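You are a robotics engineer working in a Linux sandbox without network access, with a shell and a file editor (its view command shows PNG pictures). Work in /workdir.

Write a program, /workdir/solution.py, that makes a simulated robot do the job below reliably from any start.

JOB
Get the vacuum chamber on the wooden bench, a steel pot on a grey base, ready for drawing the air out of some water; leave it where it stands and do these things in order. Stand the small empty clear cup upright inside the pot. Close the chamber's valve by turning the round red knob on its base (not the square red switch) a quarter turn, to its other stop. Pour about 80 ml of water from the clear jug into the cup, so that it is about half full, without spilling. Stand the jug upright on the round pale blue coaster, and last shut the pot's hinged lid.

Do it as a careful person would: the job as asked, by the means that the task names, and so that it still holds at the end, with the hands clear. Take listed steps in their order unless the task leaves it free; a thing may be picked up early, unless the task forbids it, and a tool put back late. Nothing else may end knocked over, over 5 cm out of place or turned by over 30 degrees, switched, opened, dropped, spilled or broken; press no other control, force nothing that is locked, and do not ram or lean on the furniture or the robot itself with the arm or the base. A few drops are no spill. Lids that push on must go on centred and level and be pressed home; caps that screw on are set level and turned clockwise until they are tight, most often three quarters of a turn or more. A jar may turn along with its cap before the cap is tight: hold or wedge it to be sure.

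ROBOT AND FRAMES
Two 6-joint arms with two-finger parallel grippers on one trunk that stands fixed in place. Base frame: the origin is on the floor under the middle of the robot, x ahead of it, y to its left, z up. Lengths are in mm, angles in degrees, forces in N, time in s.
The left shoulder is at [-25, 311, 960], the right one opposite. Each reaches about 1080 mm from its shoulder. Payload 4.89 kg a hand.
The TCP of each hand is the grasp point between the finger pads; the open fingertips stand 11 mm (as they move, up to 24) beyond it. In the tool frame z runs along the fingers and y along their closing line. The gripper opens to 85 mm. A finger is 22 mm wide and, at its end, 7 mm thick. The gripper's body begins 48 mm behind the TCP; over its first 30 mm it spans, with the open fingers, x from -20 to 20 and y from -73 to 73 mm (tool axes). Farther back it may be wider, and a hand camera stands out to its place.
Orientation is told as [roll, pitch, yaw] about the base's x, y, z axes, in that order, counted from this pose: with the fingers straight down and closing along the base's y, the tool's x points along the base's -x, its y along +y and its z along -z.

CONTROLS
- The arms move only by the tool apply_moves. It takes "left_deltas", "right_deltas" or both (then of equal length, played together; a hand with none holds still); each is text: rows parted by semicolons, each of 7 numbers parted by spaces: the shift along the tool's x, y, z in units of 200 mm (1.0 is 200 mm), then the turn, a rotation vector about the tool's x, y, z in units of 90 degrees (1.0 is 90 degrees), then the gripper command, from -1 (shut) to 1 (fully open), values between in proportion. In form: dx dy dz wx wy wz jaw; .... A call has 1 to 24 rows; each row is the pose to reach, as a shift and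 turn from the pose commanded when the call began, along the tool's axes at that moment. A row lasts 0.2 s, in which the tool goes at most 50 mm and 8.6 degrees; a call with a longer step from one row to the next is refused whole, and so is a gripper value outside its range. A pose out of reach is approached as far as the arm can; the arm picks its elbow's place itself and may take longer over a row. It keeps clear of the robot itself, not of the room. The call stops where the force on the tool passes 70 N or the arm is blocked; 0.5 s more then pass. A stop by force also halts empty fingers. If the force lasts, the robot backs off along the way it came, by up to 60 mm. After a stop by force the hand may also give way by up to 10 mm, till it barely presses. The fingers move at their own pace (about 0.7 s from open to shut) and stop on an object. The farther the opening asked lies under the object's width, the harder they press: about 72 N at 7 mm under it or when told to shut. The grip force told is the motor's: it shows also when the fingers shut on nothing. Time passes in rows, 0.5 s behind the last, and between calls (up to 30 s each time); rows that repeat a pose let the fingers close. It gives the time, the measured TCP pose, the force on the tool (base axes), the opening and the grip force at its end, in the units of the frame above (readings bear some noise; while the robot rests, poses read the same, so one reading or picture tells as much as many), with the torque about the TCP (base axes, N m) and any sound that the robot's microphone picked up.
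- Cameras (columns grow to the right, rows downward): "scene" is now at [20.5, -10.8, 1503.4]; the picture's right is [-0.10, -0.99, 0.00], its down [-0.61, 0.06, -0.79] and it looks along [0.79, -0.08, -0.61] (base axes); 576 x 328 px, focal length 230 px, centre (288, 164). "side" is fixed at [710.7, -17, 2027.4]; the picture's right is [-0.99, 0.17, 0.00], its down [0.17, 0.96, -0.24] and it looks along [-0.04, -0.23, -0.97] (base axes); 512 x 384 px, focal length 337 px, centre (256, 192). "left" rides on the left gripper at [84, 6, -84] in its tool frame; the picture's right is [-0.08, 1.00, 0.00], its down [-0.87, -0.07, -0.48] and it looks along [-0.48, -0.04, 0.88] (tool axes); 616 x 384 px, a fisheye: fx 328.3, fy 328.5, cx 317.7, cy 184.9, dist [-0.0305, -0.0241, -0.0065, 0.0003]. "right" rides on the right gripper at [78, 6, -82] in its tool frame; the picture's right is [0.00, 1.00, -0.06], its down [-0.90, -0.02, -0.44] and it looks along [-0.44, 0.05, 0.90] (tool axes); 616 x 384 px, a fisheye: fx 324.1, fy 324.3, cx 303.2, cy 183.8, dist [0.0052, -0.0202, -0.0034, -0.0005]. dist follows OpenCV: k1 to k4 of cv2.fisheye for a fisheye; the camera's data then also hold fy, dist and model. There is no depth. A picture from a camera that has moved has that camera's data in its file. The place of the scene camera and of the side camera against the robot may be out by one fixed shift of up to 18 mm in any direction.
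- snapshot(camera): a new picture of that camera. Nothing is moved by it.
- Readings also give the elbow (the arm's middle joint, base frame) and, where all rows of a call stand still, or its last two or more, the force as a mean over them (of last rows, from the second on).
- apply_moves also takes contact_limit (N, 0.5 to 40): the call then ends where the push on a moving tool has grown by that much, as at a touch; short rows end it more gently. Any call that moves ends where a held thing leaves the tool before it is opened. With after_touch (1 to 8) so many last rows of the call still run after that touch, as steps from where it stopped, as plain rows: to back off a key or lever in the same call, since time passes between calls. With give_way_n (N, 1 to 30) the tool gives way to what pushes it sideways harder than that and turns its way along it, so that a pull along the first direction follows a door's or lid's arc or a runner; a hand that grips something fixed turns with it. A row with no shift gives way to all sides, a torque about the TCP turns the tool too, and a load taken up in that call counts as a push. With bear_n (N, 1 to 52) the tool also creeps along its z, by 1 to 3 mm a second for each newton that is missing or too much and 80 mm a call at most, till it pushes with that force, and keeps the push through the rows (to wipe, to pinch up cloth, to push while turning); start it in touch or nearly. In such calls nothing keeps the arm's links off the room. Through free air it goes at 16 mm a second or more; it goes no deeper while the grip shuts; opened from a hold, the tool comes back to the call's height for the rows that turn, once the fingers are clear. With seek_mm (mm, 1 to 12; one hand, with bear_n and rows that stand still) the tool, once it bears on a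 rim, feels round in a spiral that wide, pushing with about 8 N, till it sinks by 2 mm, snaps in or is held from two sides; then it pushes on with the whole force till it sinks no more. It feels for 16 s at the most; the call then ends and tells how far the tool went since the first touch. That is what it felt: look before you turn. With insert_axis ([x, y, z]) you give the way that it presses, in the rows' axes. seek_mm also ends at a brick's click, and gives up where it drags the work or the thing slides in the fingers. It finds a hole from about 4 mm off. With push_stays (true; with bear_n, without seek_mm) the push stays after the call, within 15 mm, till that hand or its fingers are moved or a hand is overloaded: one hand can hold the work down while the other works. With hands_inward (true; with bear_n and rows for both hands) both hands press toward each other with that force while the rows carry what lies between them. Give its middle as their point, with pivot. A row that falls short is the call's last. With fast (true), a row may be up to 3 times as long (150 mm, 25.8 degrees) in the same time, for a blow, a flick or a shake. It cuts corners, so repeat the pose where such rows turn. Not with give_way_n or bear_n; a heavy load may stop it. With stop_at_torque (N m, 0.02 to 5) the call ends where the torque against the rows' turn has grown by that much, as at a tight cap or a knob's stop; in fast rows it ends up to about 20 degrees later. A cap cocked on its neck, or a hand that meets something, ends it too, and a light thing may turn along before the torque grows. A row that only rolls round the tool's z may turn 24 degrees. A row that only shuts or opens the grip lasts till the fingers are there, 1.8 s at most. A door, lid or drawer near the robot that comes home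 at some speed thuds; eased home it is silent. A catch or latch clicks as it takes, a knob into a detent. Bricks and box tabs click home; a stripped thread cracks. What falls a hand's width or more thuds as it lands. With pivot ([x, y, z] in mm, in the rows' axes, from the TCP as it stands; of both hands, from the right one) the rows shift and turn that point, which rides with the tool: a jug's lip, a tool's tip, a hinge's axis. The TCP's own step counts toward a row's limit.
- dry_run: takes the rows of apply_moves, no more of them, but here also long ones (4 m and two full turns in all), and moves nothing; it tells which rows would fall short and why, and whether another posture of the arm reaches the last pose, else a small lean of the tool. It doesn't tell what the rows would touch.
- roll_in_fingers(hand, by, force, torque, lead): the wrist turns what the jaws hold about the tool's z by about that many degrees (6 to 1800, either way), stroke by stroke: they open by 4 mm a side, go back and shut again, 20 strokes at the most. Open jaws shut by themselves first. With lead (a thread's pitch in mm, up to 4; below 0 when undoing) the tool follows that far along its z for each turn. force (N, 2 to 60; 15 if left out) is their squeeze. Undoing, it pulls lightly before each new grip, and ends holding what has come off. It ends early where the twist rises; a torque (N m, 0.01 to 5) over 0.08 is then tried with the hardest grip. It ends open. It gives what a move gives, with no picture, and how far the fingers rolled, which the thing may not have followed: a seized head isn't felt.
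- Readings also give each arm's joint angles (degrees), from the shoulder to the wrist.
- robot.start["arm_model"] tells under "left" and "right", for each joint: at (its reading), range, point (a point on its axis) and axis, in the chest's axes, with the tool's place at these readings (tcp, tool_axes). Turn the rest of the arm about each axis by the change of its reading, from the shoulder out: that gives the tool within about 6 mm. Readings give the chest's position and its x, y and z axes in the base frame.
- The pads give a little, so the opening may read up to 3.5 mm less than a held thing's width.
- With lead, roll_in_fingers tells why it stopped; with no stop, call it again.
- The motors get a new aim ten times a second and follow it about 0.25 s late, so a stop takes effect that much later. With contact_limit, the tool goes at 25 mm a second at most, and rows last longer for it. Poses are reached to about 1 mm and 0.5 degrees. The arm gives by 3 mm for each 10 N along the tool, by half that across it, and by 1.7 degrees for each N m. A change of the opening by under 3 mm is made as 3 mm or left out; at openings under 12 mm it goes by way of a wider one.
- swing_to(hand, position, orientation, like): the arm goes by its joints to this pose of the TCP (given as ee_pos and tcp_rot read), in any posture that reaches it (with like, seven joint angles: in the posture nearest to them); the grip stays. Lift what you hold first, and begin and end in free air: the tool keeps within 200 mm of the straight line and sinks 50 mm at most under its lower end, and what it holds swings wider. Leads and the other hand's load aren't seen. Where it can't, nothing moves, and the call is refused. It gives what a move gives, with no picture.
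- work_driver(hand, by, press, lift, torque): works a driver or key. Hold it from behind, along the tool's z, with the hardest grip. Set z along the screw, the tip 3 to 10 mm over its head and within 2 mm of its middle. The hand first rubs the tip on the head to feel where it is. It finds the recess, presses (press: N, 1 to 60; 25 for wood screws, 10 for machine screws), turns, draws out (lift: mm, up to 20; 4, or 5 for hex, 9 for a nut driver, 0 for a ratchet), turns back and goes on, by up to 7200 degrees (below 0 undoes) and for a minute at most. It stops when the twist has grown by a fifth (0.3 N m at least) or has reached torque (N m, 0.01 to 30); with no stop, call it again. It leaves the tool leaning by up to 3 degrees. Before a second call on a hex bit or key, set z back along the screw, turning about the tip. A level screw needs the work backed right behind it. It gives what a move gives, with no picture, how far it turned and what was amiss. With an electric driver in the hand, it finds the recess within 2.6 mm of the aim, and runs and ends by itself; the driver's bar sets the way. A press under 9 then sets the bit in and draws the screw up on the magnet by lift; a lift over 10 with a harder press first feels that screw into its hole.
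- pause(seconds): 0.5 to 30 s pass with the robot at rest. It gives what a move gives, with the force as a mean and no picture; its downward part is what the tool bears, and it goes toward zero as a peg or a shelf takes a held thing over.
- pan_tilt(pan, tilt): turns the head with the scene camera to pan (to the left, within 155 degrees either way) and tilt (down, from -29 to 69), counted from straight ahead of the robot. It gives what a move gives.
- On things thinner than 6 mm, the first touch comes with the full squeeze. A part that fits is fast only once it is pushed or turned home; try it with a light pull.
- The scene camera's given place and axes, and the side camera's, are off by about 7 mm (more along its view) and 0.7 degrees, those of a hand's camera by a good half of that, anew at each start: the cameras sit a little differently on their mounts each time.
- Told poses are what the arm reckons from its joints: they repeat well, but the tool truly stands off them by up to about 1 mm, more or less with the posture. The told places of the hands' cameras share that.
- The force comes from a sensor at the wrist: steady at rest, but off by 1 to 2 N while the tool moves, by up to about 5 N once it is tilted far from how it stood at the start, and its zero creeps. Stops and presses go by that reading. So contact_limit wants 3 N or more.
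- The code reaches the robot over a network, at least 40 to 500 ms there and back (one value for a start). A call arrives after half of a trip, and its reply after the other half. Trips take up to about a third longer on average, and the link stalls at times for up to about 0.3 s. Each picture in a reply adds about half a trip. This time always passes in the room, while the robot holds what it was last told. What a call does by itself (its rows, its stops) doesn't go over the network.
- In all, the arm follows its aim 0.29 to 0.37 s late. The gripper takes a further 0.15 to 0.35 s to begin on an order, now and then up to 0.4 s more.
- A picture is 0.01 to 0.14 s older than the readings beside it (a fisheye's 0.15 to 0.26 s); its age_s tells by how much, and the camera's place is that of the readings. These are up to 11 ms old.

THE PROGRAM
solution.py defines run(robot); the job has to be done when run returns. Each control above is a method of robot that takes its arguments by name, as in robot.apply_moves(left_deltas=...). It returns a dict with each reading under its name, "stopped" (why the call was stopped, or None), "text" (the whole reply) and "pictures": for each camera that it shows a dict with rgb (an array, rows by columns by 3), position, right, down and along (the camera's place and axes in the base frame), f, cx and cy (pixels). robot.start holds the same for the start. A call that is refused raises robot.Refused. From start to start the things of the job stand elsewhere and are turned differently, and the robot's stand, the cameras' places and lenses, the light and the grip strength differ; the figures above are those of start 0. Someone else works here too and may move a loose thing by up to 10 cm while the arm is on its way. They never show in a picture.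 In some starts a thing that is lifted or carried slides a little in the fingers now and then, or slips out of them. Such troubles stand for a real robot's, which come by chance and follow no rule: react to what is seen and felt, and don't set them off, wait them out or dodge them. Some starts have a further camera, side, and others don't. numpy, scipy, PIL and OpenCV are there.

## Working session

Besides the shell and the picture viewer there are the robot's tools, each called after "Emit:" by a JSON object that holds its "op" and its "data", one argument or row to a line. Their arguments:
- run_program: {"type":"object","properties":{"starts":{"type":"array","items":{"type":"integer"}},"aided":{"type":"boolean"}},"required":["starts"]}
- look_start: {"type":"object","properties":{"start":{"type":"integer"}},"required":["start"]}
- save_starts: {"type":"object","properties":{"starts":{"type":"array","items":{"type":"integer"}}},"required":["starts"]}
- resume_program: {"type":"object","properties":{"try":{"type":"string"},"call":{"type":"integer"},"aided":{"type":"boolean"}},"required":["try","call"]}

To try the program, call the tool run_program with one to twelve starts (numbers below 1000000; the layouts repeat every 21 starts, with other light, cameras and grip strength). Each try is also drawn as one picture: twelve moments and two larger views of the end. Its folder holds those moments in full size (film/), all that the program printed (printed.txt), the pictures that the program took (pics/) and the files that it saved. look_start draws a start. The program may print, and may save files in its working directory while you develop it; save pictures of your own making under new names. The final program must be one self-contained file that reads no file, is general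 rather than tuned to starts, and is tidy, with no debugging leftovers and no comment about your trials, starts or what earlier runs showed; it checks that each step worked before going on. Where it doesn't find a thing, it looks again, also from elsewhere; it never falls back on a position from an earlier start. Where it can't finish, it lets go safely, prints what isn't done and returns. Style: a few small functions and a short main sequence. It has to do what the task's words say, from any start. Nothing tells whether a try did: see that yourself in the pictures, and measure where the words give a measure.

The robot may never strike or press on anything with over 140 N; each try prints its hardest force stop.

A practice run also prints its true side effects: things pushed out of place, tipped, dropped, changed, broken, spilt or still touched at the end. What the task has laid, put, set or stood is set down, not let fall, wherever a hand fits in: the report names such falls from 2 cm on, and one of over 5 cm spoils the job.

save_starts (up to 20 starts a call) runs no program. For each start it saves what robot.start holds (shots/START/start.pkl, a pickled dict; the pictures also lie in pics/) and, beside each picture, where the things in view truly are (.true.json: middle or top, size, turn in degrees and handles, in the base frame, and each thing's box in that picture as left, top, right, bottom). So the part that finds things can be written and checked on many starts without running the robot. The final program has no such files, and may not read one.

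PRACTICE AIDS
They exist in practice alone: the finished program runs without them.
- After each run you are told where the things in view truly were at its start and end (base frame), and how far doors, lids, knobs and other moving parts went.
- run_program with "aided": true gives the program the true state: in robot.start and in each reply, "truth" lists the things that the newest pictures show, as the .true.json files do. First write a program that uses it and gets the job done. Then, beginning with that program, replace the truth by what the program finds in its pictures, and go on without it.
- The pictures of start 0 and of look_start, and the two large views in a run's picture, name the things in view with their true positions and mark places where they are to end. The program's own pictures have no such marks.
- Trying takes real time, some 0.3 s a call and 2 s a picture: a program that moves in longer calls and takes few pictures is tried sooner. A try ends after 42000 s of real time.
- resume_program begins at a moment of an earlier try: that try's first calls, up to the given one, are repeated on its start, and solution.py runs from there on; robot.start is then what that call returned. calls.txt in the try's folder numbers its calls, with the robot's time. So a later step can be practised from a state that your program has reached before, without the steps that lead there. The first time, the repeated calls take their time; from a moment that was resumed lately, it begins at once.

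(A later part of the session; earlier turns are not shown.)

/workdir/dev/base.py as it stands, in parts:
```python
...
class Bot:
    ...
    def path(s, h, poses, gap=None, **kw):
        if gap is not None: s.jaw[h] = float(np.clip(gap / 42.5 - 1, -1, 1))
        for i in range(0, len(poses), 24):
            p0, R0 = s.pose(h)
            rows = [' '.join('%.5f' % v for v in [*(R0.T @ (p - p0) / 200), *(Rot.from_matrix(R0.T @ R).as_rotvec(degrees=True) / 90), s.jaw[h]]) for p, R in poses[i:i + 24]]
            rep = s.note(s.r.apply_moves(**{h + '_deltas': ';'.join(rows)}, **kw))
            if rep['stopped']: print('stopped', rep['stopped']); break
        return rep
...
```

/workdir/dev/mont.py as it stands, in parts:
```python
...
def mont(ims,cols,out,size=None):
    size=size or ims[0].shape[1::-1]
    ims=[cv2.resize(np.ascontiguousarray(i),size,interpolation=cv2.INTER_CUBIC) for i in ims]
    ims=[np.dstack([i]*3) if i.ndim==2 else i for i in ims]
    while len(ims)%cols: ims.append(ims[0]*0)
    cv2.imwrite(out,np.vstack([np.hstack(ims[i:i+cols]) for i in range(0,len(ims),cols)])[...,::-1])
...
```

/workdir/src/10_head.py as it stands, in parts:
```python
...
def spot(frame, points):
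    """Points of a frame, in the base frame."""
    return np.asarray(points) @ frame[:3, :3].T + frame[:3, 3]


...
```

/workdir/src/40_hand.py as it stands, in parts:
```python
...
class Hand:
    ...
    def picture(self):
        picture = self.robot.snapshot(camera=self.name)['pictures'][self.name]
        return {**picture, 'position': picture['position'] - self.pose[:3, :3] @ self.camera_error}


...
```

```bash
cd /workdir && cat src/50_steps.py
```

```text
# ---------------------------------------------------------------- the steps

def spot_chamber(bench):
    """Finds the chamber roughly with the head's camera."""
    picture = bench.robot.snapshot(camera='scene')['pictures']['scene']
    for pan, tilt in [(0, 45), (30, 45), (-30, 45), (0, 62), (60, 45), (-60, 45), (0, 30)]:
        bench.chamber = find_chamber(picture)
        if bench.chamber is not None:
            return
        bench.robot.pan_tilt(pan=pan, tilt=tilt)
        picture = bench.robot.snapshot(camera='scene')['pictures']['scene']
    raise Failed('the chamber is nowhere to be seen')


def measure_chamber(bench):
    """Sees the pot's rim with each hand turned several ways. That gives its place and the cameras' errors."""
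    rows, seen = [np.c_[np.zeros((6, 3)), np.eye(6) / 5]], [np.zeros(6)]
    for hand, roll in product(bench.hands, (-110, 0, 110)):
        rim, hand.camera_error = spot(bench.chamber, POT_TOP * Z), np.zeros(3)
        outward = bearing(rim - SHOULDER * [1, hand.side, 1])
        views = bench.views([hand], rim, [220, 270], (25, 55), outward + np.arange(-30, 31, 15), [roll])
        middle = find_rim(bench.look(views), rim) if views else None
        if middle is not None:
            bench.chamber = shift(middle - rim) @ bench.chamber
            rows.append(np.hstack([np.eye(3)] + [hand.pose[:3, :3] * (hand is which) for which in bench.hands]))
            seen.append(middle)
    if len(seen) < 4:
        raise Failed("the pot's rim is not seen well enough")
    middle, *errors = np.linalg.lstsq(np.vstack(rows), np.concatenate(seen), rcond=None)[0].reshape(3, 3)
    bench.chamber[:3, 3] = middle - POT_TOP * Z
    for hand, error in zip(bench.hands, errors):
        hand.camera_error = error


def survey(bench):
    spot_chamber(bench)
    measure_chamber(bench)
    for thing in (bench.jug, bench.coaster):
        bench.locate(thing)


def cup_way(bench, grip, swing):
    """From the gripped cup to just over the pot's floor, with the gripper's knuckles in the middle of the pot."""
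    here = bench.cup.frame @ grip
    there = bench.chamber @ turn(Z, swing) @ shift(34 * grip[:3, 2] * [1, 1, 0]) @ grip
    return [here, shift(190 * Z) @ here, shift(190 * Z) @ there, shift((POT_FLOOR + 18) * Z) @ there]


def plan_cup(bench):
    def way_in(heading, lean):
        return np.array([shift(CUP_GRIP * Z) @ pointing(heading, lean) @ shift(-back * Z) for back in (110, 50, 0)])

    def cost(hand, heading, lean, swing):
        way, obstacles = way_in(heading, lean), bench.obstacles(hand, but=bench.cup)
        return (strain(hand.side, bench.cup.frame @ way, obstacles, 85) + abs(lean) / 40 + abs(swing) / 900
                + strain(hand.side, cup_way(bench, way[-1], swing), obstacles, CUP_RELEASE,
                         moved_balls(np.linalg.inv(way[-1]), bench.cup.balls)))

    options = ranked(cost, bench.hands, COMPASS, (0, 12, -12, 22, -22, 32), (0, 45, -45, 90, -90))
    hand, heading, lean, swing = first(options, 'bring the cup into the pot')
    return hand, way_in(heading, lean), swing


def stand_cup(bench):
    bench.locate(bench.cup)
    hand, way_in, swing = bench.take(bench.cup, lambda: plan_cup(bench))
    way = cup_way(bench, way_in[-1], swing)
    bench.carry(hand, way)
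    bench.set_down(hand, 30, CUP_RELEASE)
    hand.move(way[-2], stride=20)
    bench.cup.frame = None
    inside = bench.chamber @ shift(POT_FLOOR * Z)
    bench.cup.frame = find_cup(bench.look(bench.views([hand], spot(inside, CUP_TOP * Z), [220, 280], (0, 25))), inside, 40)
    if bench.cup.frame is None:
        raise Failed('the cup is not seen upright in the pot')


def knob_pose(bench, lean, twist, back=0):
    return bench.chamber @ shift(KNOB - 10 * X) @ turn(X, twist) @ pointing(0, lean) @ shift(-(16 + back) * Z)


def close_valve(bench):
    """Turns the knob anticlockwise, stroke by stroke, until its stop is felt."""
    def cost(hand, lean, middle):
        way = [knob_pose(bench, lean, middle + twist, back) for twist, back in [(0, 90), (0, 0), (20, 0), (-20, 0)]]
        return strain(hand.side, way, bench.obstacles(hand), 30) + abs(lean - 30) / 200 + abs(middle) / 50

    hand, lean, middle = first(ranked(cost, bench.hands, (15, 20, 25, 30, 35, 40, 50), (0, 10, -10)), 'reach the knob')
    bench.travel(hand, knob_pose(bench, lean, middle, 90))
    for back in (90, 60, 120):
        hand.move(knob_pose(bench, lean, middle, back))
        chamber = find_knob(hand.picture(), bench.chamber)
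        if chamber is not None:
            break
    else:
        raise Failed('the knob is not seen')
    bench.chamber, hand.gap, turned = chamber, 30, 0
    hand.move(knob_pose(bench, lean, middle, 30), stride=15)
    if hand.move(knob_pose(bench, lean, middle), stride=4, contact_limit=7):
        raise Failed('the fingers met something on their way to the knob')
    for _ in range(5):
        hand.move(*[knob_pose(bench, lean, middle + twist) for twist in (0, 10, 20)])
        hand.set_gap(16)
        if not hand.holds():
            raise Failed('the fingers missed the knob')
        start = hand.pose
        stiff = hand.move(*[knob_pose(bench, lean, middle + twist) for twist in range(15, -21, -5)],
                          swivel=2.1, stop_at_torque=0.25)
        turned += np.degrees(np.arccos(np.clip(start[:3, 1] @ hand.pose[:3, 1], -1, 1)))
        if stiff and turned > 85:
            break
        hand.set_gap(30)
    else:
        raise Failed("the knob's stop is not felt")
    axle = bench.chamber @ shift(KNOB)
    hand.set_gap(19)
    hand.move(axle @ turn(X, -4) @ np.linalg.inv(axle) @ hand.pose, swivel=1)
    hand.set_gap(30)
    hand.move(hand.pose @ shift(-40 * Z), knob_pose(bench, lean, middle, 90), stride=25)


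def jug_way_in(lean, roll):
    """In the jug's frame: a view of its rim, then along the fingers onto its handle, their tips against its neck."""
    out, up = JUG_GRIPS[lean]
    grip = shift([-out, 0, up]) @ pointing(0, lean) @ turn(Z, roll)
    view = shift(JUG_TOP * Z) @ pointing(0, lean if roll else lean / 3) @ turn(Z, roll) @ shift(-CAMERA - 190 * SIGHT)
    return np.array([view, shift(15 * Z) @ grip @ shift(-85 * Z), grip @ shift(-50 * Z), grip])


def jug_strain(bench, hand, way_in, frames):
    """The strain of gripping the jug where the frames begin, and of carrying it through them."""
    obstacles, load = bench.obstacles(hand, but=bench.jug), moved_balls(np.linalg.inv(way_in[-1]), bench.jug.balls)
    return (strain(hand.side, frames[0] @ way_in, obstacles, bench.jug.open_gap)
            + strain(hand.side, frames @ way_in[-1], obstacles, HANDLE_WIDTH, load)
            + between(frames[1:] @ way_in[1], frames[:-1] @ way_in[1]).sum() / 1500)


def tilted_jug(bench, heading, tilt):
    """The jug with its lip over the cup, as low as the pot's rim allows."""
    frame = bench.cup.frame @ turn(Z, heading) @ shift(-LIP_SHORT * X)
    to_rim = POT_RADIUS + (frame - bench.chamber)[:3, 3] @ frame[:3, 0]
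    return frame @ shift((POT_TOP - POT_FLOOR + 9 + to_rim / np.tan(np.radians(tilt))) * Z) @ turn(Y, tilt) @ shift(-LIP)


def jug_way(bench, stand, heading, laps):
    """The jug's frames from a stand to the pot: low and upright to the chamber's side, then tilted and over it."""
    ready, stand_here = tilted_jug(bench, heading, CARRY_TILT), np.linalg.inv(bench.chamber) @ stand
    start = np.r_[stand_here[:3, 3] + 30 * Z, bearing(stand_here[:, 0])]
    end = np.r_[-30, np.sign(start[1]) * 240, 40, start[3] + (heading - start[3]) % 360 - 360 * laps]
    low = [bench.chamber @ shift(place) @ turn(Z, angle) for *place, angle in np.linspace(start, end, 12)]
    aside = (spot(low[-1], 85 * Z) - spot(ready, 85 * Z)) * [1, 1, 0]
    return np.array([stand, shift(14 * Z) @ stand, *low, shift(aside + 10 * Z) @ ready, shift(10 * Z) @ ready, ready])


def ways_to_coaster(bench, hand, way_in, heading):
    """The jug's frames from the pot to the coaster. The easiest ways come first."""
    def frames(facing, laps):
        return jug_way(bench, bench.coaster.frame @ shift(COASTER_TOP * Z) @ turn(Z, facing), heading, laps)

    options = ranked(lambda *option: jug_strain(bench, hand, way_in, frames(*option)), COMPASS, (0, 1))
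    return [frames(*option)[::-1] for option in options]


def pour_plans(bench, stand):
    """Each plan is a hand, its way in, the spout's heading, the way round, and the other hand's view of the cup."""
    def frames(heading, laps):
        return np.r_[jug_way(bench, stand, heading, laps), [tilted_jug(bench, heading, t) for t in (55, 66, LAST_TILT)]]

    def cost(hand, lean, roll, *way):
        return jug_strain(bench, hand, jug_way_in(lean, roll), frames(*way)) + abs(lean - 45) / 100

    for hand, lean, roll, heading, laps in ranked(cost, bench.hands, JUG_GRIPS, (0, 180), range(-105, 106, 15), (0, 1)):
        way_in, watcher = jug_way_in(lean, roll), bench.other(hand)
        busy = cluster(robot_balls(hand.side, hand.joints(*frames(heading, laps)[-4:] @ way_in[-1]), HANDLE_WIDTH,
                                   moved_balls(np.linalg.inv(way_in[-1]), bench.jug.balls)) + [0, 0, 0, 8])
        if ways_to_coaster(bench, hand, way_in, heading):
            for _, view in bench.views([watcher], spot(bench.cup.frame, 45 * Z), [260, 320, 400], (24, 38), busy=[busy])[:8]:
                if list(routes(watcher.side, watcher.rest, view, [*bench.obstacles(watcher, bench.jug), busy], 85)):
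                    yield hand, way_in, heading, laps, view


def shift_plans(bench, goal, angles):
    """Each plan is a hand, its way in and the jug's frames that bring it to the goal, turned by one of the angles."""
    def frames(angle):
        stand = bench.jug.frame
        low = [shift((goal - stand)[:3, 3] * part + 28 * Z) @ stand @ turn(Z, angle * part) for part in np.linspace(0, 1, 13)]
        return np.array([stand, *low, shift(-14 * Z) @ low[-1], shift(-28 * Z) @ low[-1]])

    def cost(hand, lean, roll, angle):
        return sum(jug_strain(bench, hand, jug_way_in(lean, roll), frames(angle)[::order]) for order in (1, -1))

    for hand, lean, roll, angle in ranked(cost, bench.hands, JUG_GRIPS, (0, 180), angles):
        yield hand, jug_way_in(lean, roll), frames(angle)


def turn_plans(bench):
    """Plans that turn the jug on the spot, to where it can be poured from."""
    for angle in sorted(range(-180, 181, 30), key=abs)[1:]:
        if all(any(pour_plans(bench, bench.jug.frame @ turn(Z, angle + error))) for error in (-10, 10)):
            yield from shift_plans(bench, bench.jug.frame, [angle])


def fill_cup(bench, hand, grip, heading, watcher):
    """Tips the jug a little farther each time, and reads the level in the cup once the water is calm again."""
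    tilt = CARRY_TILT + 3
    while (missing := WANTED_ML - water_in_cup(watcher.picture(), bench.cup.frame)) > 6:
        tilt += min(3, missing / ML_PER_DEGREE)
        if tilt > LAST_TILT + 3:
            raise Failed(f'{missing:.0f} ml are still missing with the jug tipped all the way')
        for angle, seconds in [(tilt, 2.5), (tilt - 6, 1.5)]:
            hand.move(tilted_jug(bench, heading, angle) @ grip, swivel=1.5)
            bench.robot.pause(seconds=seconds)


def put_jug(bench, hand, way_in, frames):
    bench.carry(hand, frames[:-1] @ way_in[-1])
    bench.set_down(hand, 26, bench.jug.open_gap)
    bench.jug.frame = frames[-1]
    hand.move(*frames[-1] @ way_in[2:0:-1], stride=15)


def pour_water(bench):
    """Fills the cup half, and brings the jug to the coaster in the same grip."""
    if bench.filled:
        return
    bench.locate(bench.jug)
    if not any(pour_plans(bench, bench.jug.frame)):
        put_jug(bench, *bench.take(bench.jug, lambda: first(turn_plans(bench), 'turn the jug to hand')))
    hand, way_in, heading, laps, view = bench.take(bench.jug, lambda: first(pour_plans(bench, bench.jug.frame), 'pour'))
    frames, watcher = jug_way(bench, bench.jug.frame, heading, laps), bench.other(hand)
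    bench.carry(hand, frames @ way_in[-1])
    bench.jug.frame, watcher.gap = frames[-1], 85
    bench.travel(watcher, view, alone=False)
    fill_cup(bench, hand, way_in[-1], heading, watcher)
    bench.filled = True
    hand.move(frames[-1] @ way_in[-1], swivel=3)
    bench.travel(watcher, watcher.rest, alone=False)
    bench.jug.frame = frames[0]
    put_jug(bench, hand, way_in, first(ways_to_coaster(bench, hand, way_in, heading), 'reach the coaster'))


def stand_jug(bench):
    """Sees that the jug stands on the coaster, and sets it there if it doesn't."""
    for _ in range(3):
        bench.locate(bench.jug)
        goal = bench.coaster.frame @ shift(COASTER_TOP * Z)
        if between(bench.jug.frame, goal) < 14:
            return
        put_jug(bench, *bench.take(bench.jug, lambda: first(shift_plans(bench, goal, COMPASS[::2]), 'reach the coaster')))
    raise Failed('the jug does not stay on the coaster')


def shut_lid(bench):
    """Hooks the fingertips behind the lid's top edge, leads it down, and presses it home by its handle."""
    def arc(heading, lean, on_lid, on_tool, openings):
        places = [spot(shift(HINGE) @ turn(Y, opening), on_lid) for opening in openings]
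        return [bench.chamber @ shift(place) @ pointing(heading, lean) @ shift(-np.array(on_tool)) for place in places]

    def leading(*aim):
        way = arc(*aim, LID_EDGE, [11, 0, 24], range(106, 9, -6))
        return [shift(45 * Z) @ way[0], *way, way[-1] @ shift(-55 * Z)]

    def cost(hand, heading, lean):
        return strain(hand.side, leading(heading, lean), bench.obstacles(hand, 'lid'), 14) + abs(heading) / 50 + lean / 100

    hand, *aim = first(ranked(cost, bench.hands, (0, 15, -15, 30, -30), (25, 35, 45)), 'reach the lid')
    above, behind, *down = leading(*aim)
    over, shut, beyond = arc(*aim, LID_HANDLE, [0, 0, 28.5], (16, 0, -4))
    hand.gap = 14
    bench.travel(hand, above)
    if hand.move(behind, stride=5, contact_limit=6):
        raise Failed('the fingers met something on their way behind the lid')
    hand.move(*down, over, stride=10)
    for force in (8, 20, 40):
        if hand.move(beyond, stride=2.5, contact_limit=force) and between(hand.pose, shut) < 4:
            return
    raise Failed('the lid is not felt lying on the rim')


def attempt(bench, step, tries=4):
    """Does a step, beginning anew with clear hands after a mishap. Tells whether it was done."""
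    for failures in range(tries):
        try:
            if failures:
                bench.clear_hands()
            step(bench)
            return True
        except (Failed, bench.robot.Refused) as mishap:
            print(f'{step.__name__}: {mishap}')
    return False


def run(robot):
    bench = Bench(robot)
    steps = [survey, stand_cup, close_valve, pour_water, stand_jug, shut_lid]
    while steps and attempt(bench, steps[0]):
        steps.pop(0)
    attempt(bench, Bench.clear_hands)
    print('Not done: ' + ', '.join(step.__name__.replace('_', ' ') for step in steps) if steps else 'All done.')
```

```bash
cd /workdir && for f in dev/log.py dev/stubs.py dev/base.py dev/mock.py dev/truth.py dev/mont.py dev/rect.py dev/lg.sh dev/slip.py dev/why.py; do echo "=== $f"; cat $f; done
```

```text
=== dev/log.py


# ================= development logging
import pickle, sys, traceback, time
DEV = dict(T={}, pics=[], t=0)
def true_frames():
    T = DEV['T']
    if 'mixing cup' not in T: return {}
    z = T['vacuum chamber pot']['top'][2] - 56; a = T['vacuum chamber pot']['yaw'] + 90
    fr = lambda p, dz, a: shift([p[0], p[1], p[2] - dz]) @ turn(Z, a)
    return dict(chamber=fr(T['vacuum chamber pot']['top'], 56, a), cup=fr(T['mixing cup']['centre'], 35, a),
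                jug=fr(T['water jug']['centre'], 84, T['water jug']['yaw'] + 180) @ shift(22.5 * X), coaster=fr(T['resin coaster']['centre'], 4, a))
class Spy:
    def __init__(s, robot):
        s.r, s.start, s.Refused, s.was = robot, robot.start, robot.Refused, {}; s.note(robot.start); s.f = open('log.txt', 'w'); s.n = 0
    def note(s, rep):
        out = ''
        for t in rep.get('truth', []):
            DEV['T'][t['name']] = t
            if t['name'] in ('mixing cup', 'water jug', 'resin coaster', 'vacuum chamber vent valve dial', 'vacuum chamber lid'):
                v = t['now'] if 'now' in t else ([int(x) for x in t['centre']], t['yaw'], t.get('tilt'))
                if s.was.get(t['name']) != v: out += f" {t['name'].split()[-1]}={v}"
                s.was[t['name']] = v
        return out
    def __getattr__(s, name):
        def call(**k):
            t0 = time.time(); rep = getattr(s.r, name)(**k); ch = s.note(rep); s.n += 1
            st = [f.name for f in traceback.extract_stack() if f.name not in ('call', 'move', 'attempt', '<lambda>')]; st = '>'.join(st[len(st) - st[::-1].index('run'):])
            h = 'left' if 'left_deltas' in k else 'right' if 'right_deltas' in k else None; DEV['t'] = rep.get('time', DEV['t'])
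            line = f"{s.n} t={DEV['t']} ({time.time() - t0:.0f}s) {st} {name if not h else h[0]} { {a: b for a, b in k.items() if 'deltas' not in a} or ''}"
            if h: line += f" {rep[h + '_ee_pos']} {rep[h + '_tcp_rot']} F{rep[h + '_force']} gap {rep[h + '_finger_gap']}/{rep[h + '_grasp_force']}"
            if name == 'pause': line += f" {rep.get('left_mean force')} {rep.get('right_mean force')}"
            extra = {a: str(v)[:90] for a, v in rep.items() if not a.startswith(('left_', 'right_', 'chest', 'head', 'left joints', 'right joints')) and a not in ('text', 'time', 'stopped', 'truth', 'pictures')}
            print(line, (extra or '') if name != 'snapshot' else f"pic{len(DEV['pics'])}", ch, file=s.f, flush=True)
            if name == 'snapshot':
                hands = {x.name: x.pose for x in DEV['bench'].hands}
                DEV['pics'].append({**rep['pictures'][k['camera']], 'cam': k['camera'], 'tag': st, 'true': true_frames(), 'truth': dict(DEV['T']), 'pose': hands, 'errors': {x.name: x.camera_error for x in DEV['bench'].hands}})
            return rep
        return call
def stub(n):
    def f(p, g, reach):
        F = true_frames()[n]
        if n != 'jug': F[:3, :3] = g[:3, :3]
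        return F if between(F, g) < reach and DEV['T'][{'cup': 'mixing cup', 'jug': 'water jug', 'coaster': 'resin coaster'}[n]].get('tilt', 0) < 10 else None
    return f
def spied(name, f):
    def g(picture, *a):
        t0 = time.time(); r = f(picture, *a); DEV['pics'][-1].setdefault('calls', []).append((name, a, r))
        v = r if np.ndim(r) < 2 else np.r_[r[:3, 3], bearing(r[:, 0])]
        print('   ', name, None if v is None else np.round(v, 1), f'{time.time() - t0:.1f}s', file=DEV['spy'].f, flush=True); return r
    return g
_run, _init = run, Bench.__init__
def _spy_init(self, robot): _init(self, robot); DEV['bench'] = self
Bench.__init__ = _spy_init
def run(robot):
    G = globals()
    for n in ('find_cup', 'find_jug', 'find_coaster', 'find_chamber', 'find_rim', 'find_knob', 'water_in_cup'): G[n] = spied(n, G[n])
    DEV['spy'] = Spy(robot)
    try: _run(DEV['spy'])
    finally: pickle.dump(DEV['pics'], open('pics.pkl', 'wb')); print('camera errors', [h.camera_error.round(1).tolist() for h in DEV['bench'].hands])
=== dev/stubs.py
find_cup, find_jug, find_coaster = map(stub, ('cup', 'jug', 'coaster'))
find_chamber = lambda p: true_frames()['chamber']
find_rim = lambda p, r: spot(true_frames()['chamber'], POT_TOP * Z)
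def find_knob(p, c):
    k = np.array(DEV['T']['vacuum chamber vent valve dial']['centre']); return c @ turn(Z, bearing(spot(np.linalg.inv(c), k)) - bearing(KNOB))
water_in_cup = lambda p, c: 80.0
=== dev/base.py
import numpy as np, cv2, pickle
from scipy.spatial.transform import Rotation as Rot
DOWN = np.diag([-1.0, 1.0, -1.0])
UP = np.array([0, 0, 1.0])
def unit(v):
    v = np.asarray(v, float); return v / np.linalg.norm(v, axis=-1, keepdims=True)
def turn(axis, deg): return Rot.from_rotvec(unit(axis) * np.radians(deg)).as_matrix()
def heading(deg): return np.array([np.cos(np.radians(deg)), np.sin(np.radians(deg)), 0.0])
def tool(az, tilt, roll=0):
    """fingers point along azimuth az, tilt from straight down; roll 0: camera below/behind, 180: camera on top"""
    return turn(UP, az) @ turn([0, 1, 0], -tilt) @ DOWN @ turn(UP, roll)
def project(pic, P):
    d = np.asarray(P, float) - pic['position']
    x, y, z = d @ pic['right'], d @ pic['down'], d @ pic['along']
    if pic.get('model') == 'fisheye':
        r = np.hypot(x, y) + 1e-9; t = np.arctan2(r, z); k = pic['dist']; t2 = t * t
        s = t * (1 + t2 * (k[0] + t2 * (k[1] + t2 * (k[2] + t2 * k[3])))) / r
    else: s = 1 / np.maximum(z, 1e-6)
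    return np.stack([pic['cx'] + pic['f'] * x * s, pic['cy'] + pic.get('fy', pic['f']) * y * s], -1)
def rays(pic, uv):
    uv = np.asarray(uv, float)
    x = (uv[..., 0] - pic['cx']) / pic['f']; y = (uv[..., 1] - pic['cy']) / pic.get('fy', pic['f'])
    z = np.ones_like(x)
    if pic.get('model') == 'fisheye':
        r = np.hypot(x, y) + 1e-9; T = np.linspace(0, 1.3, 300); k = pic['dist']
        t = np.interp(r, T * (1 + k[0]*T**2 + k[1]*T**4 + k[2]*T**6 + k[3]*T**8), T)
        x, y, z = x * np.sin(t) / r, y * np.sin(t) / r, np.cos(t)
    return unit(x[..., None] * pic['right'] + y[..., None] * pic['down'] + z[..., None] * pic['along'])
def on_plane(pic, uv, z):
    d = rays(pic, uv); return pic['position'] + d * ((z - pic['position'][2]) / d[..., 2])[..., None]
class Bot:
    def __init__(s, robot):
        s.r = robot; s.last = robot.start; s.jaw = {'left': 1.0, 'right': 1.0}; s.T = {}; s.pics = []
        s.note(robot.start)
    def note(s, rep):
        if 'left_ee_pos' in rep: s.last = rep
        for t in rep.get('truth', []) if not isinstance(rep.get('truth'), dict) else rep['truth']['things']: s.T[t['name']] = t
        return rep
    def pose(s, h):
        return np.array(s.last[h + '_ee_pos']), Rot.from_euler('xyz', s.last[h + '_tcp_rot'], degrees=True).as_matrix() @ DOWN
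    def path(s, h, poses, gap=None, **kw):
        if gap is not None: s.jaw[h] = float(np.clip(gap / 42.5 - 1, -1, 1))
        for i in range(0, len(poses), 24):
            p0, R0 = s.pose(h)
            rows = [' '.join('%.5f' % v for v in [*(R0.T @ (p - p0) / 200), *(Rot.from_matrix(R0.T @ R).as_rotvec(degrees=True) / 90), s.jaw[h]]) for p, R in poses[i:i + 24]]
            rep = s.note(s.r.apply_moves(**{h + '_deltas': ';'.join(rows)}, **kw))
            if rep['stopped']: print('stopped', rep['stopped']); break
        return rep
    def move(s, h, p=None, R=None, gap=None, step=40, ang=7, **kw):
        p0, R0 = s.pose(h)
        p = p0 if p is None else np.asarray(p, float); R = R0 if R is None else R
        w = Rot.from_matrix(R @ R0.T).as_rotvec()
        n = int(max(1, np.ceil(np.linalg.norm(p - p0) / step), np.ceil(np.degrees(np.linalg.norm(w)) / ang)))
        return s.path(h, [(p0 + (p - p0) * t, Rot.from_rotvec(w * t).as_matrix() @ R0) for t in np.arange(1, n + 1) / n], gap, **kw)
    def snap(s, c, tag=''):
        rep = s.note(s.r.snapshot(camera=c)); pic = dict(rep['pictures'][c]); pic['tag'] = tag; pic['cam'] = c
        pic['truth'] = dict(s.T); pic['pose'] = {h: s.pose(h) for h in ('left', 'right')}
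        s.pics.append(pic); return pic
    def dump(s): pickle.dump(s.pics, open('pics.pkl', 'wb'))
def show(rep, h, tag=''):
    print(tag, 't', rep['time'], rep[h+'_ee_pos'], rep[h+'_tcp_rot'], 'F', rep.get(h+'_mean force') or rep[h+'_force'], 'T', rep[h+'_wrist_torque'], 'gap', rep[h+'_finger_gap'], rep[h+'_grasp_force'], {k: str(v)[:100] for k, v in rep.items() if not k.startswith(('left_', 'right_', 'chest', 'head', 'left joints', 'right joints')) and k not in ('text', 'time', 'stopped', 'truth', 'pictures')})
=== dev/mock.py
"""Kinematic stand-in for the robot: checks the planner on all layouts."""
import sys,time; sys.path.insert(0,'/workdir/dev')
from truth import truth,start
import glob
for f in sorted(glob.glob('/workdir/src/[1245]*.py')): exec(compile(open(f).read(),f,'exec'))
def frames(s):
    T=truth(s); z=T['mixing cup']['foot_top_z'][0]; a=T['vacuum chamber pot']['yaw']+90
    fr=lambda p,a: shift([p[0],p[1],z])@turn(Z,a)
    return dict(chamber=fr(T['vacuum chamber pot']['top'],a),cup=fr(T['mixing cup']['centre'],a),jug=fr(T['water jug']['centre'],T['water jug']['yaw']+180)@shift(22.5*X),coaster=fr(T['resin coaster']['centre'],a))
class Robot:
    class Refused(Exception): pass
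    def __init__(s,n):
        s.start=start(n); s.r=dict(s.start); s.t=0; s.P={h:Hand(s,h,1).pose for h in('left','right')}; s.held=None; s.worst=(99,'')
    def apply_moves(s,**k):
        h='left' if 'left_deltas' in k else 'right'; rows=np.array([r.split() for r in k[h+'_deltas'].split(';')],float); P0=s.P[h]
        D=shift(rows[-1,:3]*200); D[:3,:3]=Rotation.from_rotvec(rows[-1,3:6]*90,degrees=True).as_matrix(); P=s.P[h]=P0@D
        gap=(rows[-1,6]+1)*42.5; s.t+=.2*len(rows)+.9; fn=sys._getframe(2).f_code.co_name; g={60:65,16:20.5,0:17}.get(round(gap))
        name={60:'cup',0:'jug'}.get(round(gap))
        if name and not s.held: s.held=(h,name,np.linalg.inv(P)@W[name])
        if s.held and s.held[0]==h:
            if name: W[name]=P@s.held[2]
            else: W[s.held[1]][2,3]=W['chamber'][2,3]; s.held=None
        if fn=='travel':
            L=sys._getframe(2).f_locals; way=sys._getframe(1).f_locals['part']; b=robot_balls(L['hand'].side,joints_for(L['hand'].side,way),gap)
            c=[(d(b[...,:3])-b[...,3]).min() for d in L['obstacles']]; s.worst=min(s.worst,(round(min(c)),f'{np.argmin(c)} {sys._getframe(3).f_code.co_name}'))
        s.r={**s.r,h+'_ee_pos':P[:3,3].copy(),h+'_tcp_rot':Rotation.from_matrix(P[:3,:3]*[-1,1,-1]).as_euler('xyz',degrees=True),h+'_finger_gap':g or gap,h+'_grasp_force':30 if g else 0,h+'_mean force':[0,0,-9*(g==17)],
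             'stopped':'touch' if 'stop_at_torque' in k or (fn=='set_down' and 'contact_limit' in k) or k.get('contact_limit')==10 else None}
        return s.r
    def pause(s,seconds): s.t+=seconds; return s.r
    def snapshot(s,camera): s.t+=1; return {'pictures':{camera:{'position':np.zeros(3)}}}
def finder(n):
    def f(p,g,reach):
        F=W[n].copy(); F[2,3]=g[2,3]
        if n!='jug': F[:3,:3]=g[:3,:3]
        return F if between(F,g)<reach else None
    return f
find_cup,find_jug,find_coaster=map(finder,('cup','jug','coaster'))
find_chamber=lambda p:W['chamber'].copy(); find_rim=lambda p,r:spot(W['chamber'],POT_TOP*Z); find_knob=lambda p,c:c
def fill_cup(b,h,g,hd,w): LOG.append('=> %s lean %d h %d watch d=%d'%(h.name[0],np.degrees(np.arccos(-g[2,2]))+.5,hd,np.linalg.norm(spot(w.pose,CAMERA)-spot(b.cup.frame,45*Z))))
_ranked=ranked
def ranked(cost,*ch):
    r=_ranked(cost,*ch); fn=sys._getframe(1).f_code.co_name
    if fn in('plan_cup','pour_plans','turn_plans','close_valve','plan_valve','shut_lid'): LOG.append(fn[:6]+':'+(','.join(o.name[0] if isinstance(o,Hand) else str(o) for o in r[0])+'(%.1f/%d)'%(cost(*r[0]),len(r)) if r else 'NONE'))
    elif not r and fn!='routes': LOG.append('no '+fn+'<'+sys._getframe(2).f_code.co_name)
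    return r
if __name__=='__main__':
  for s in eval(sys.argv[1]):
    W=frames(s%21); LOG=[]; r=Robot(s%21); t=time.time(); rng=np.random.default_rng(s)
    if s>=21:
        n=rng.choice(['cup','jug','jug','coaster'])
        while 1:
            F=shift(spot(turn(Z,rng.uniform(0,360)),rng.uniform(50,100)*X))@W[n]@turn(Z,rng.uniform(-30,30)*(n=='jug')); l=(np.linalg.inv(W['chamber'])@F)[:3,3]
            if l[0]>-120 and abs(l[1])>150+30*(n=='jug') and (n=='cup' or between(F,W['jug' if n=='coaster' else 'coaster'])>105): break
        W[n]=F; LOG.append(f'{n}@{l[:2].round()}')
    try: run(r)
    except Failed as e: LOG.append('FAILED '+str(e))
    print(s,'t',round(r.t),'cpu',round(time.time()-t),r.worst,*LOG,flush=True)
=== dev/truth.py
import json,glob,pickle
def truth(s):
    T={}
    for f in glob.glob(f'/workdir/shots/{s}/pics/*.true.json'):
        for t in json.load(open(f))['things']: T[t['name']]=t
    return T
def start(s): return pickle.load(open(f'/workdir/shots/{s}/start.pkl','rb'))
if __name__=='__main__':
  for n in ['mixing cup','vacuum chamber pot','vacuum chamber vent valve dial','water jug','resin coaster','vacuum chamber lid']:
    print(n)
    for s in range(40):
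        t=truth(s).get(n)
        print(s,{k:v for k,v in t.items() if k not in('name','box','moves')} if t else None)
=== dev/mont.py
import sys,pickle,cv2,numpy as np
def mont(ims,cols,out,size=None):
    size=size or ims[0].shape[1::-1]
    ims=[cv2.resize(np.ascontiguousarray(i),size,interpolation=cv2.INTER_CUBIC) for i in ims]
    ims=[np.dstack([i]*3) if i.ndim==2 else i for i in ims]
    while len(ims)%cols: ims.append(ims[0]*0)
    cv2.imwrite(out,np.vstack([np.hstack(ims[i:i+cols]) for i in range(0,len(ims),cols)])[...,::-1])
if __name__=='__main__':
    P=pickle.load(open(sys.argv[1]+'/pics.pkl','rb'))
    idx=[int(a) for a in sys.argv[3:]] or range(len(P))
    cols=int(sys.argv[2]); w=min(1232,1848//cols)
    mont([P[i]['rgb'] for i in idx],cols,'/workdir/dev/a.png',(w,w*384//616))
=== dev/rect.py
import sys; sys.path.insert(0,'/workdir/dev')
from base import *
from mont import mont
def rect(pic,o,u,v,ur,vr,s=4,grid=10):
    U,V=np.meshgrid(np.arange(ur[0],ur[1],1/s),np.arange(vr[1],vr[0],-1/s))
    P=np.array(o)+U[...,None]*np.array(u)+V[...,None]*np.array(v)
    m=project(pic,P).astype(np.float32)-0.5
    im=cv2.remap(pic['rgb'],m[...,0],m[...,1],cv2.INTER_CUBIC)
    if grid:
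      for a in range(int(np.ceil(ur[0]/grid))*grid,ur[1],grid):
        for b in range(int(np.ceil(vr[0]/grid))*grid,vr[1],grid):
            cv2.circle(im,(int((a-ur[0])*s),int((vr[1]-b)*s)),2 if a%50==0 and b%50==0 else 1,(0,255,0) if a and b else (255,0,0),-1)
    return im
=== dev/lg.sh
#!/bin/bash
# lg.sh run from to
awk -v a=$2 -v b=$3 '/^[0-9]/{n=$1} n>=a && n<=b' runs/$1/log.txt | sed "s/'stopped in row \([0-9]*\) ([a-z]* hand)': /STOP\1 /; s/the force on the tool changed by as much as was asked[^}]*/touch/; s/{'camera': //; s/'contact_limit': /cl/; s/ ([0-9]*s)//; s/\.[0-9]\([],]\)/\1/g; s/, /,/g" | cut -c1-${4:-200}
=== dev/slip.py
import re,sys,glob
exec(open('/workdir/src/10_head.py').read())
for d in sorted(sum([glob.glob('/workdir/runs/'+a) for a in sys.argv[1:]],[])):
    out='';ref=None;last={}
    for l in open(d+'/log.txt'):
        for n,c,y,t in re.findall(r"(jug|cup)=\((\[.*?\]), (\S+), (\S+)\)",l): last[n]=(np.array(eval(c),float),float(y),float(t))
        m=re.match(r"(\d+) t=(\S+) \S+ (\S+) ([lr]) .*?(\[.*?\]) (\[.*?\]) F(\[.*?\]) gap (\S+)/(\S+)",l)
        if not m: continue
        tag=m[3]; P=shift(eval(m[5])); P[:3,:3]=Rotation.from_euler('xyz',eval(m[6]),degrees=True).as_matrix()*[-1,1,-1]; F=eval(m[7])
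        n='cup' if 'stand_cup' in tag else 'jug'
        if n not in last: continue
        loc=spot(np.linalg.inv(P),last[n][0])
        if tag.endswith('take>set_gap'): ref=loc;prev=loc;h=m[4]; out+=f"\n   {n} {h} lean {np.degrees(np.arccos(-P[2,2])):.0f} roll {180*(P[2,0]>0)} gap {m[8]}/{m[9]}:"; F0=Fprev; k=0
        elif ref is not None and m[4]==h:
            if 'set_gap' in tag: ref=None; continue
            k+=1
            if k==1 and n=='jug': out+=f" W={F0[2]-F[2]:.1f}"
            if np.linalg.norm(loc-prev)>2.5: out+=f" #{m[1]}({k}){(loc-ref).round().astype(int).tolist()}t{last[n][2]:.0f}g{m[8]}"; prev=loc
        Fprev=F
    print(d.split('/')[-1],out.replace('\n   ',' | '))
=== dev/why.py
exec(open('/workdir/dev/mock.py').read().split("if __name__")[0])
def why(side,way,obstacles,gap,load=NO_BALLS):
    joints = joints_for(side, np.r_[way[:1], stepped([way[0], *way], 30, 15)])
    m = np.minimum(joints - JOINT_MIN, JOINT_MAX - joints)
    balls = robot_balls(side, joints, gap, load)
    c=np.array([(d(balls[..., :3]) - balls[..., 3]) for d in obstacles])
    return 'J%d@%d/%d=%d'%(*np.unravel_index(m.argmin(),m.shape)[::-1],len(m),m.min())+' O%d@%d b%d=%d'%(*np.unravel_index(c.argmin(),c.shape),c.min())
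def setup(s):
    global W,LOG
    W=frames(s); LOG=[]; b=Bench(Robot(s)); b.chamber=W['chamber']; b.jug.frame=W['jug']; b.coaster.frame=W['coaster']; b.cup.frame=b.chamber@shift(POT_FLOOR*Z); return b
```

```bash
cd /workdir && nproc && python3 - <<'E'
import pickle,glob
for d in sorted(glob.glob('runs/01[12]*')):
    P=pickle.load(open(d+'/pics.pkl','rb'))
    print(d[5:],' '.join(f"{i}:{p['calls'][0][0].split('_')[-1] if 'calls' in p else '-'}" for i,p in enumerate(P)))
p=P[1]; print({k:(v if k not in('rgb','truth','true','pose','calls') else '..') for k,v in p.items()})
E
```

```text
2
011_start0 0:chamber 1:rim 2:rim 3:rim 4:rim 5:rim 6:rim 7:jug 8:jug 9:coaster 10:coaster 11:cup 12:cup 13:cup 14:cup 15:knob 16:jug 17:jug 18:jug 19:cup 20:jug 21:jug
011_start14 0:chamber 1:rim 2:rim 3:rim 4:rim 5:rim 6:rim 7:jug 8:jug 9:coaster 10:coaster 11:cup 12:cup 13:cup 14:cup 15:knob 16:jug 17:jug 18:jug 19:cup 20:jug 21:jug
011_start4 0:chamber 1:rim 2:rim 3:rim 4:rim 5:rim 6:rim 7:jug 8:jug 9:coaster 10:coaster 11:cup 12:cup 13:cup 14:cup 15:knob 16:jug 17:jug 18:jug 19:cup 20:jug 21:jug
012_start22 0:chamber 1:rim 2:rim 3:rim 4:rim 5:rim 6:rim 7:jug 8:jug 9:coaster 10:coaster 11:cup 12:cup 13:cup 14:cup 15:cup 16:cup 17:cup 18:knob 19:jug 20:jug 21:jug 22:cup 23:jug 24:jug
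012_start23 0:chamber 1:rim 2:rim 3:rim 4:rim 5:rim 6:rim 7:jug 8:jug 9:coaster 10:coaster 11:cup 12:cup 13:cup 14:cup 15:knob 16:jug 17:jug 18:jug 19:cup 20:jug 21:jug
012_start24 0:chamber 1:rim 2:rim 3:rim 4:rim 5:rim 6:rim 7:jug 8:jug 9:coaster 10:coaster 11:cup 12:cup 13:cup 14:cup 15:knob 16:jug 17:jug 18:jug 19:cup 20:jug 21:jug
012_start26 0:chamber 1:rim 2:rim 3:rim 4:rim 5:rim 6:rim 7:jug 8:jug 9:coaster 10:coaster 11:cup 12:cup 13:cup 14:cup 15:knob 16:jug 17:jug 18:jug 19:cup 20:jug 21:jug
012_start27 0:chamber 1:rim 2:rim 3:rim 4:rim 5:rim 6:rim 7:jug 8:jug 9:coaster 10:coaster 11:cup 12:cup 13:cup 14:cup 15:knob 16:jug 17:jug 18:jug 19:cup 20:jug 21:jug
012_start28 0:chamber 1:rim 2:rim 3:rim 4:rim 5:rim 6:rim 7:jug 8:jug 9:coaster 10:coaster 11:cup 12:cup 13:cup 14:cup 15:knob 16:jug 17:jug 18:jug 19:cup 20:jug 21:jug
012_start29 0:chamber 1:rim 2:rim 3:rim 4:rim 5:rim 6:rim 7:jug 8:jug 9:coaster 10:coaster 11:cup 12:cup 13:cup 14:cup 15:knob 16:jug 17:jug 18:jug 19:cup 20:jug 21:jug 22:jug 23:jug 24:jug
012_start31 0:chamber 1:rim 2:rim 3:rim 4:rim 5:rim 6:rim 7:jug 8:jug 9:coaster 10:coaster 11:cup 12:cup 13:cup 14:cup 15:knob 16:jug 17:jug 18:jug 19:cup 20:jug 21:jug
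012_start32 0:chamber 1:rim 2:rim 3:rim 4:rim 5:rim 6:rim 7:jug 8:jug 9:coaster 10:coaster 11:cup 12:cup 13:cup 14:cup 15:knob 16:jug 17:jug 18:jug 19:jug 20:jug 21:jug 22:jug 23:jug 24:jug 25:jug 26:jug 27:jug 28:jug 29:jug
012_start33 0:chamber 1:rim 2:rim 3:rim 4:rim 5:rim 6:rim 7:jug 8:jug 9:coaster 10:coaster 11:cup 12:cup 13:cup 14:cup 15:knob 16:jug 17:jug 18:jug 19:cup 20:jug 21:jug 22:jug 23:jug 24:jug
{'position': array([ 705.9,  154.3, 1141.4]), 'right': array([-0.7246,  0.4854, -0.4893]), 'down': array([0.4155, 0.874 , 0.2519]), 'along': array([ 0.5499, -0.0208, -0.835 ]), 'f': 329.7, 'cx': 295.0, 'cy': 192.2, 'fy': 329.9, 'dist': array([-0.0465, -0.0153, -0.0057,  0.0007]), 'model': 'fisheye', 'age_s': 0.214, 'rgb': '..', 'cam': 'left', 'tag': 'survey>measure_chamber>look>picture', 'true': '..', 'truth': '..', 'pose': '..', 'errors': {'left': array([0., 0., 0.]), 'right': array([0., 0., 0.])}, 'calls': '..'}
```

```bash
cd /workdir && cat > dev/data.py <<'E'
import pickle,glob,sys
sys.path.insert(0,'/workdir/dev')
from mont import mont
def calls(name,pat='01[1-9]*'):
    for d in sorted(glob.glob('/workdir/runs/'+pat)):
        try: P=pickle.load(open(d+'/pics.pkl','rb'))
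        except FileNotFoundError: continue
        for i,p in enumerate(P):
            for n,a,r in p.get('calls',[]):
                if n==name: p['id']=f"{d.split('/')[-1].replace('_start','/')}:{i}"; yield p,a,r
E
python3 - <<'E'
import sys; sys.path.insert(0,'dev')
from data import *
L=list(calls('find_rim'))
mont([L[i][0]['rgb'] for i in range(0,78,7)][:9],3,'dev/a.png',(616,384))
E
```

```text
(no output)
```

View /workdir/dev/a.png

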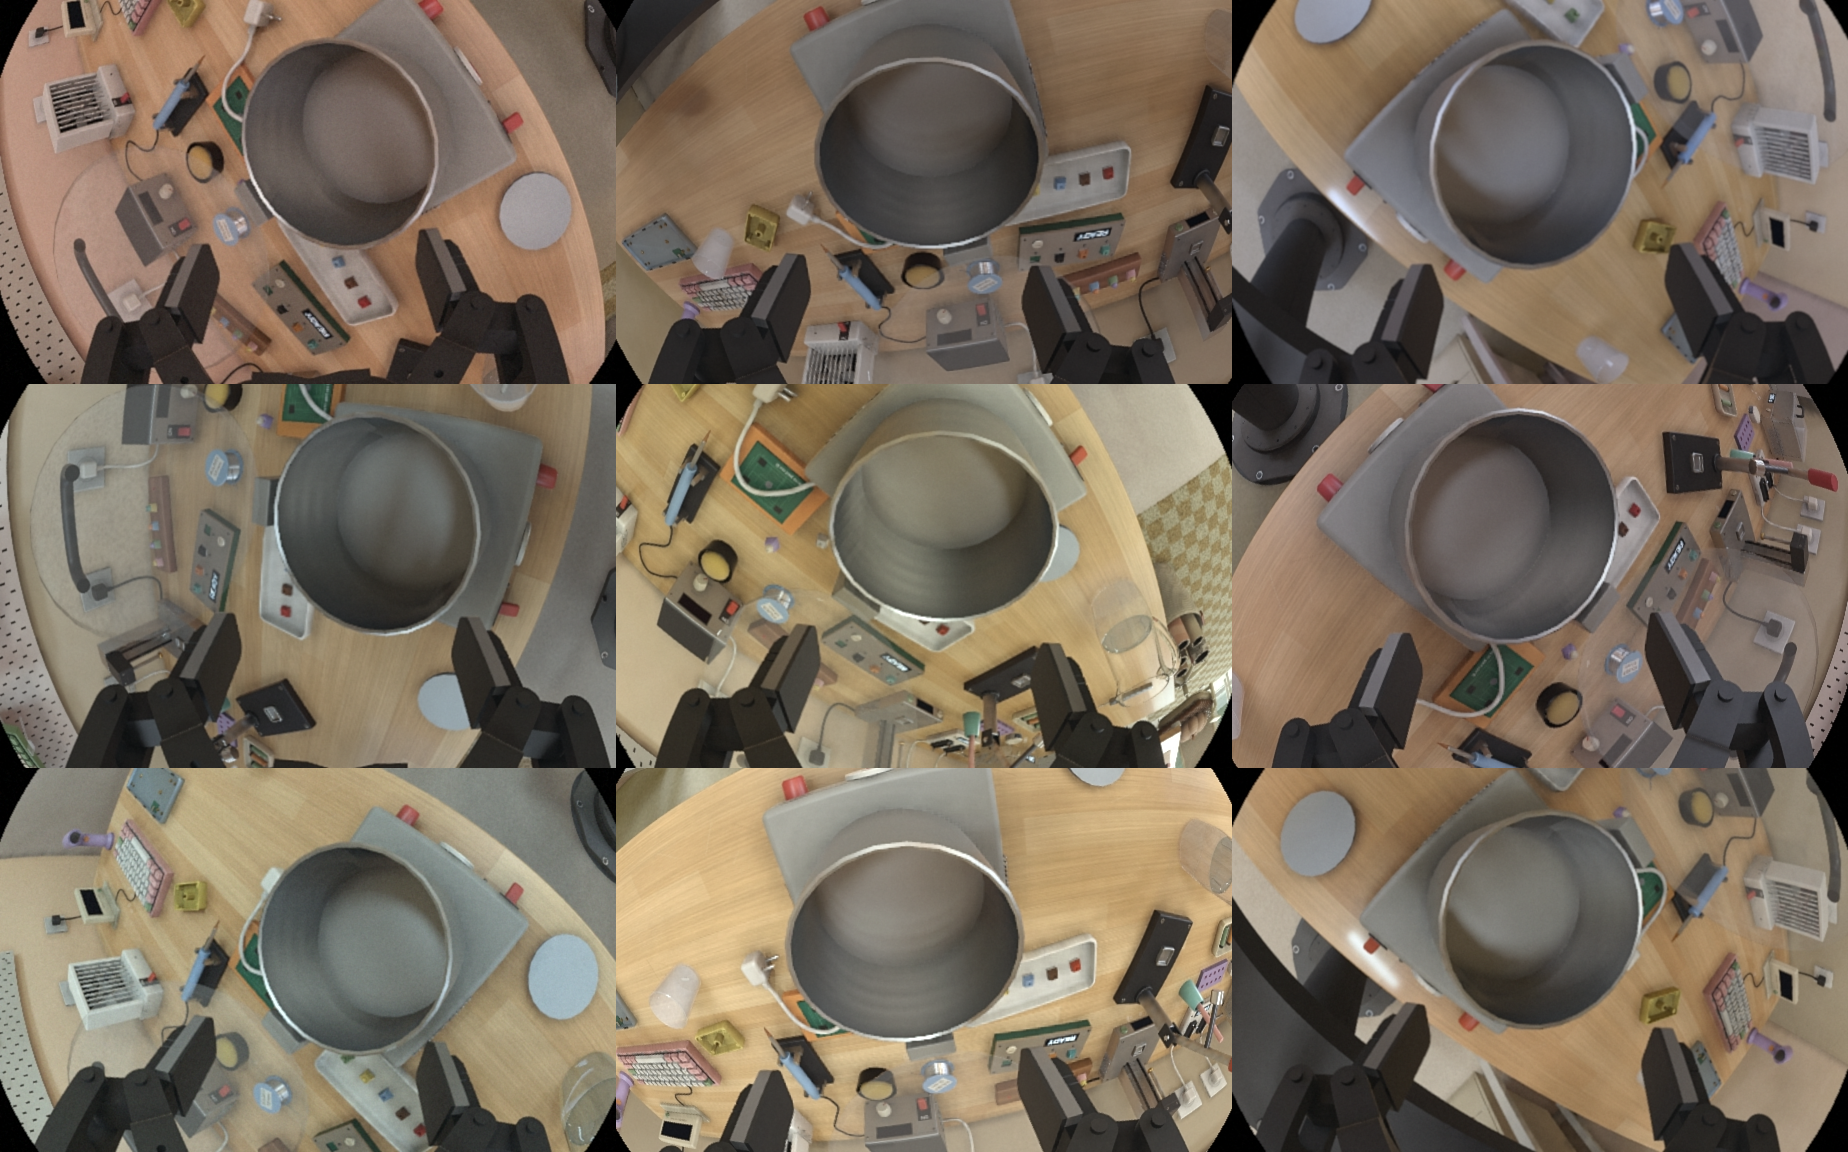

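```bash
cd /workdir && cat > src/30_sight.py <<'E'


# ---------------------------------------------------------------- sight

def lens(picture, angle):
    """How far from the picture's centre, in focal lengths, a ray at this angle to the camera's axis falls."""
    if picture.get('model') == 'fisheye':
        return angle * np.polyval([*picture['dist'][::-1], 1], angle ** 2)
    return np.tan(angle)


def project(picture, points):
    x, y, z = ((points - picture['position']) @ picture[axis] for axis in ('right', 'down', 'along'))
    aside = np.hypot(x, y) + 1e-9
    scale = lens(picture, np.minimum(np.arctan2(aside, z), 1.35)) / aside
    return np.stack([picture['cx'] - 0.5 + picture['f'] * x * scale,
                     picture['cy'] - 0.5 + picture.get('fy', picture['f']) * y * scale], -1)


def on_plane(picture, pixels, height):
    """Where the pixels' rays meet the level plane at this height."""
    flat = (pixels + 0.5 - [picture['cx'], picture['cy']]) / [picture['f'], picture.get('fy', picture['f'])]
    angles, aside = np.linspace(0, 1.3, 400), np.linalg.norm(flat, axis=-1, keepdims=True) + 1e-9
    slope = np.tan(np.interp(aside, lens(picture, angles), angles)) / aside
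    rays = flat * slope @ np.array([picture['right'], picture['down']]) + picture['along']
    return picture['position'] + rays * (height - picture['position'][2]) / rays[..., 2:]
E
cat > dev/env.py <<'E'
import sys,glob,time; sys.path.insert(0,'/workdir/dev')
from data import *
for f in sorted(glob.glob('/workdir/src/[123]*.py')): exec(compile(open(f).read(),f,'exec'))
np.set_printoptions(suppress=True,linewidth=200,precision=2)
def crop(p,P,mm,im=None):
    c=project(p,P); r=int(mm*p['f']/np.linalg.norm(P-p['position']))
    return cv2.getRectSubPix(p['rgb'] if im is None else im,(2*r,2*r),tuple(map(float,c)))
def label(im,t,size=None):
    im=cv2.resize(np.ascontiguousarray(im),size or im.shape[1::-1],interpolation=cv2.INTER_CUBIC)
    if im.ndim==2: im=np.dstack([im]*3)
    cv2.putText(im,t,(3,13),0,.42,(255,0,0),1,cv2.LINE_AA); return im
E
python3 - <<'E'
exec(open('dev/env.py').read())
L=list(calls('find_cup'))
print(len(L))
ims=[label(crop(p,spot(p['true']['cup'],40*Z),75),p['id'],(220,220)) for p,a,r in L]
sel=list(range(0,12))+list(range(19,39))
mont([ims[i] for i in sel],8,'dev/a.png')
E
```

```text
55
```

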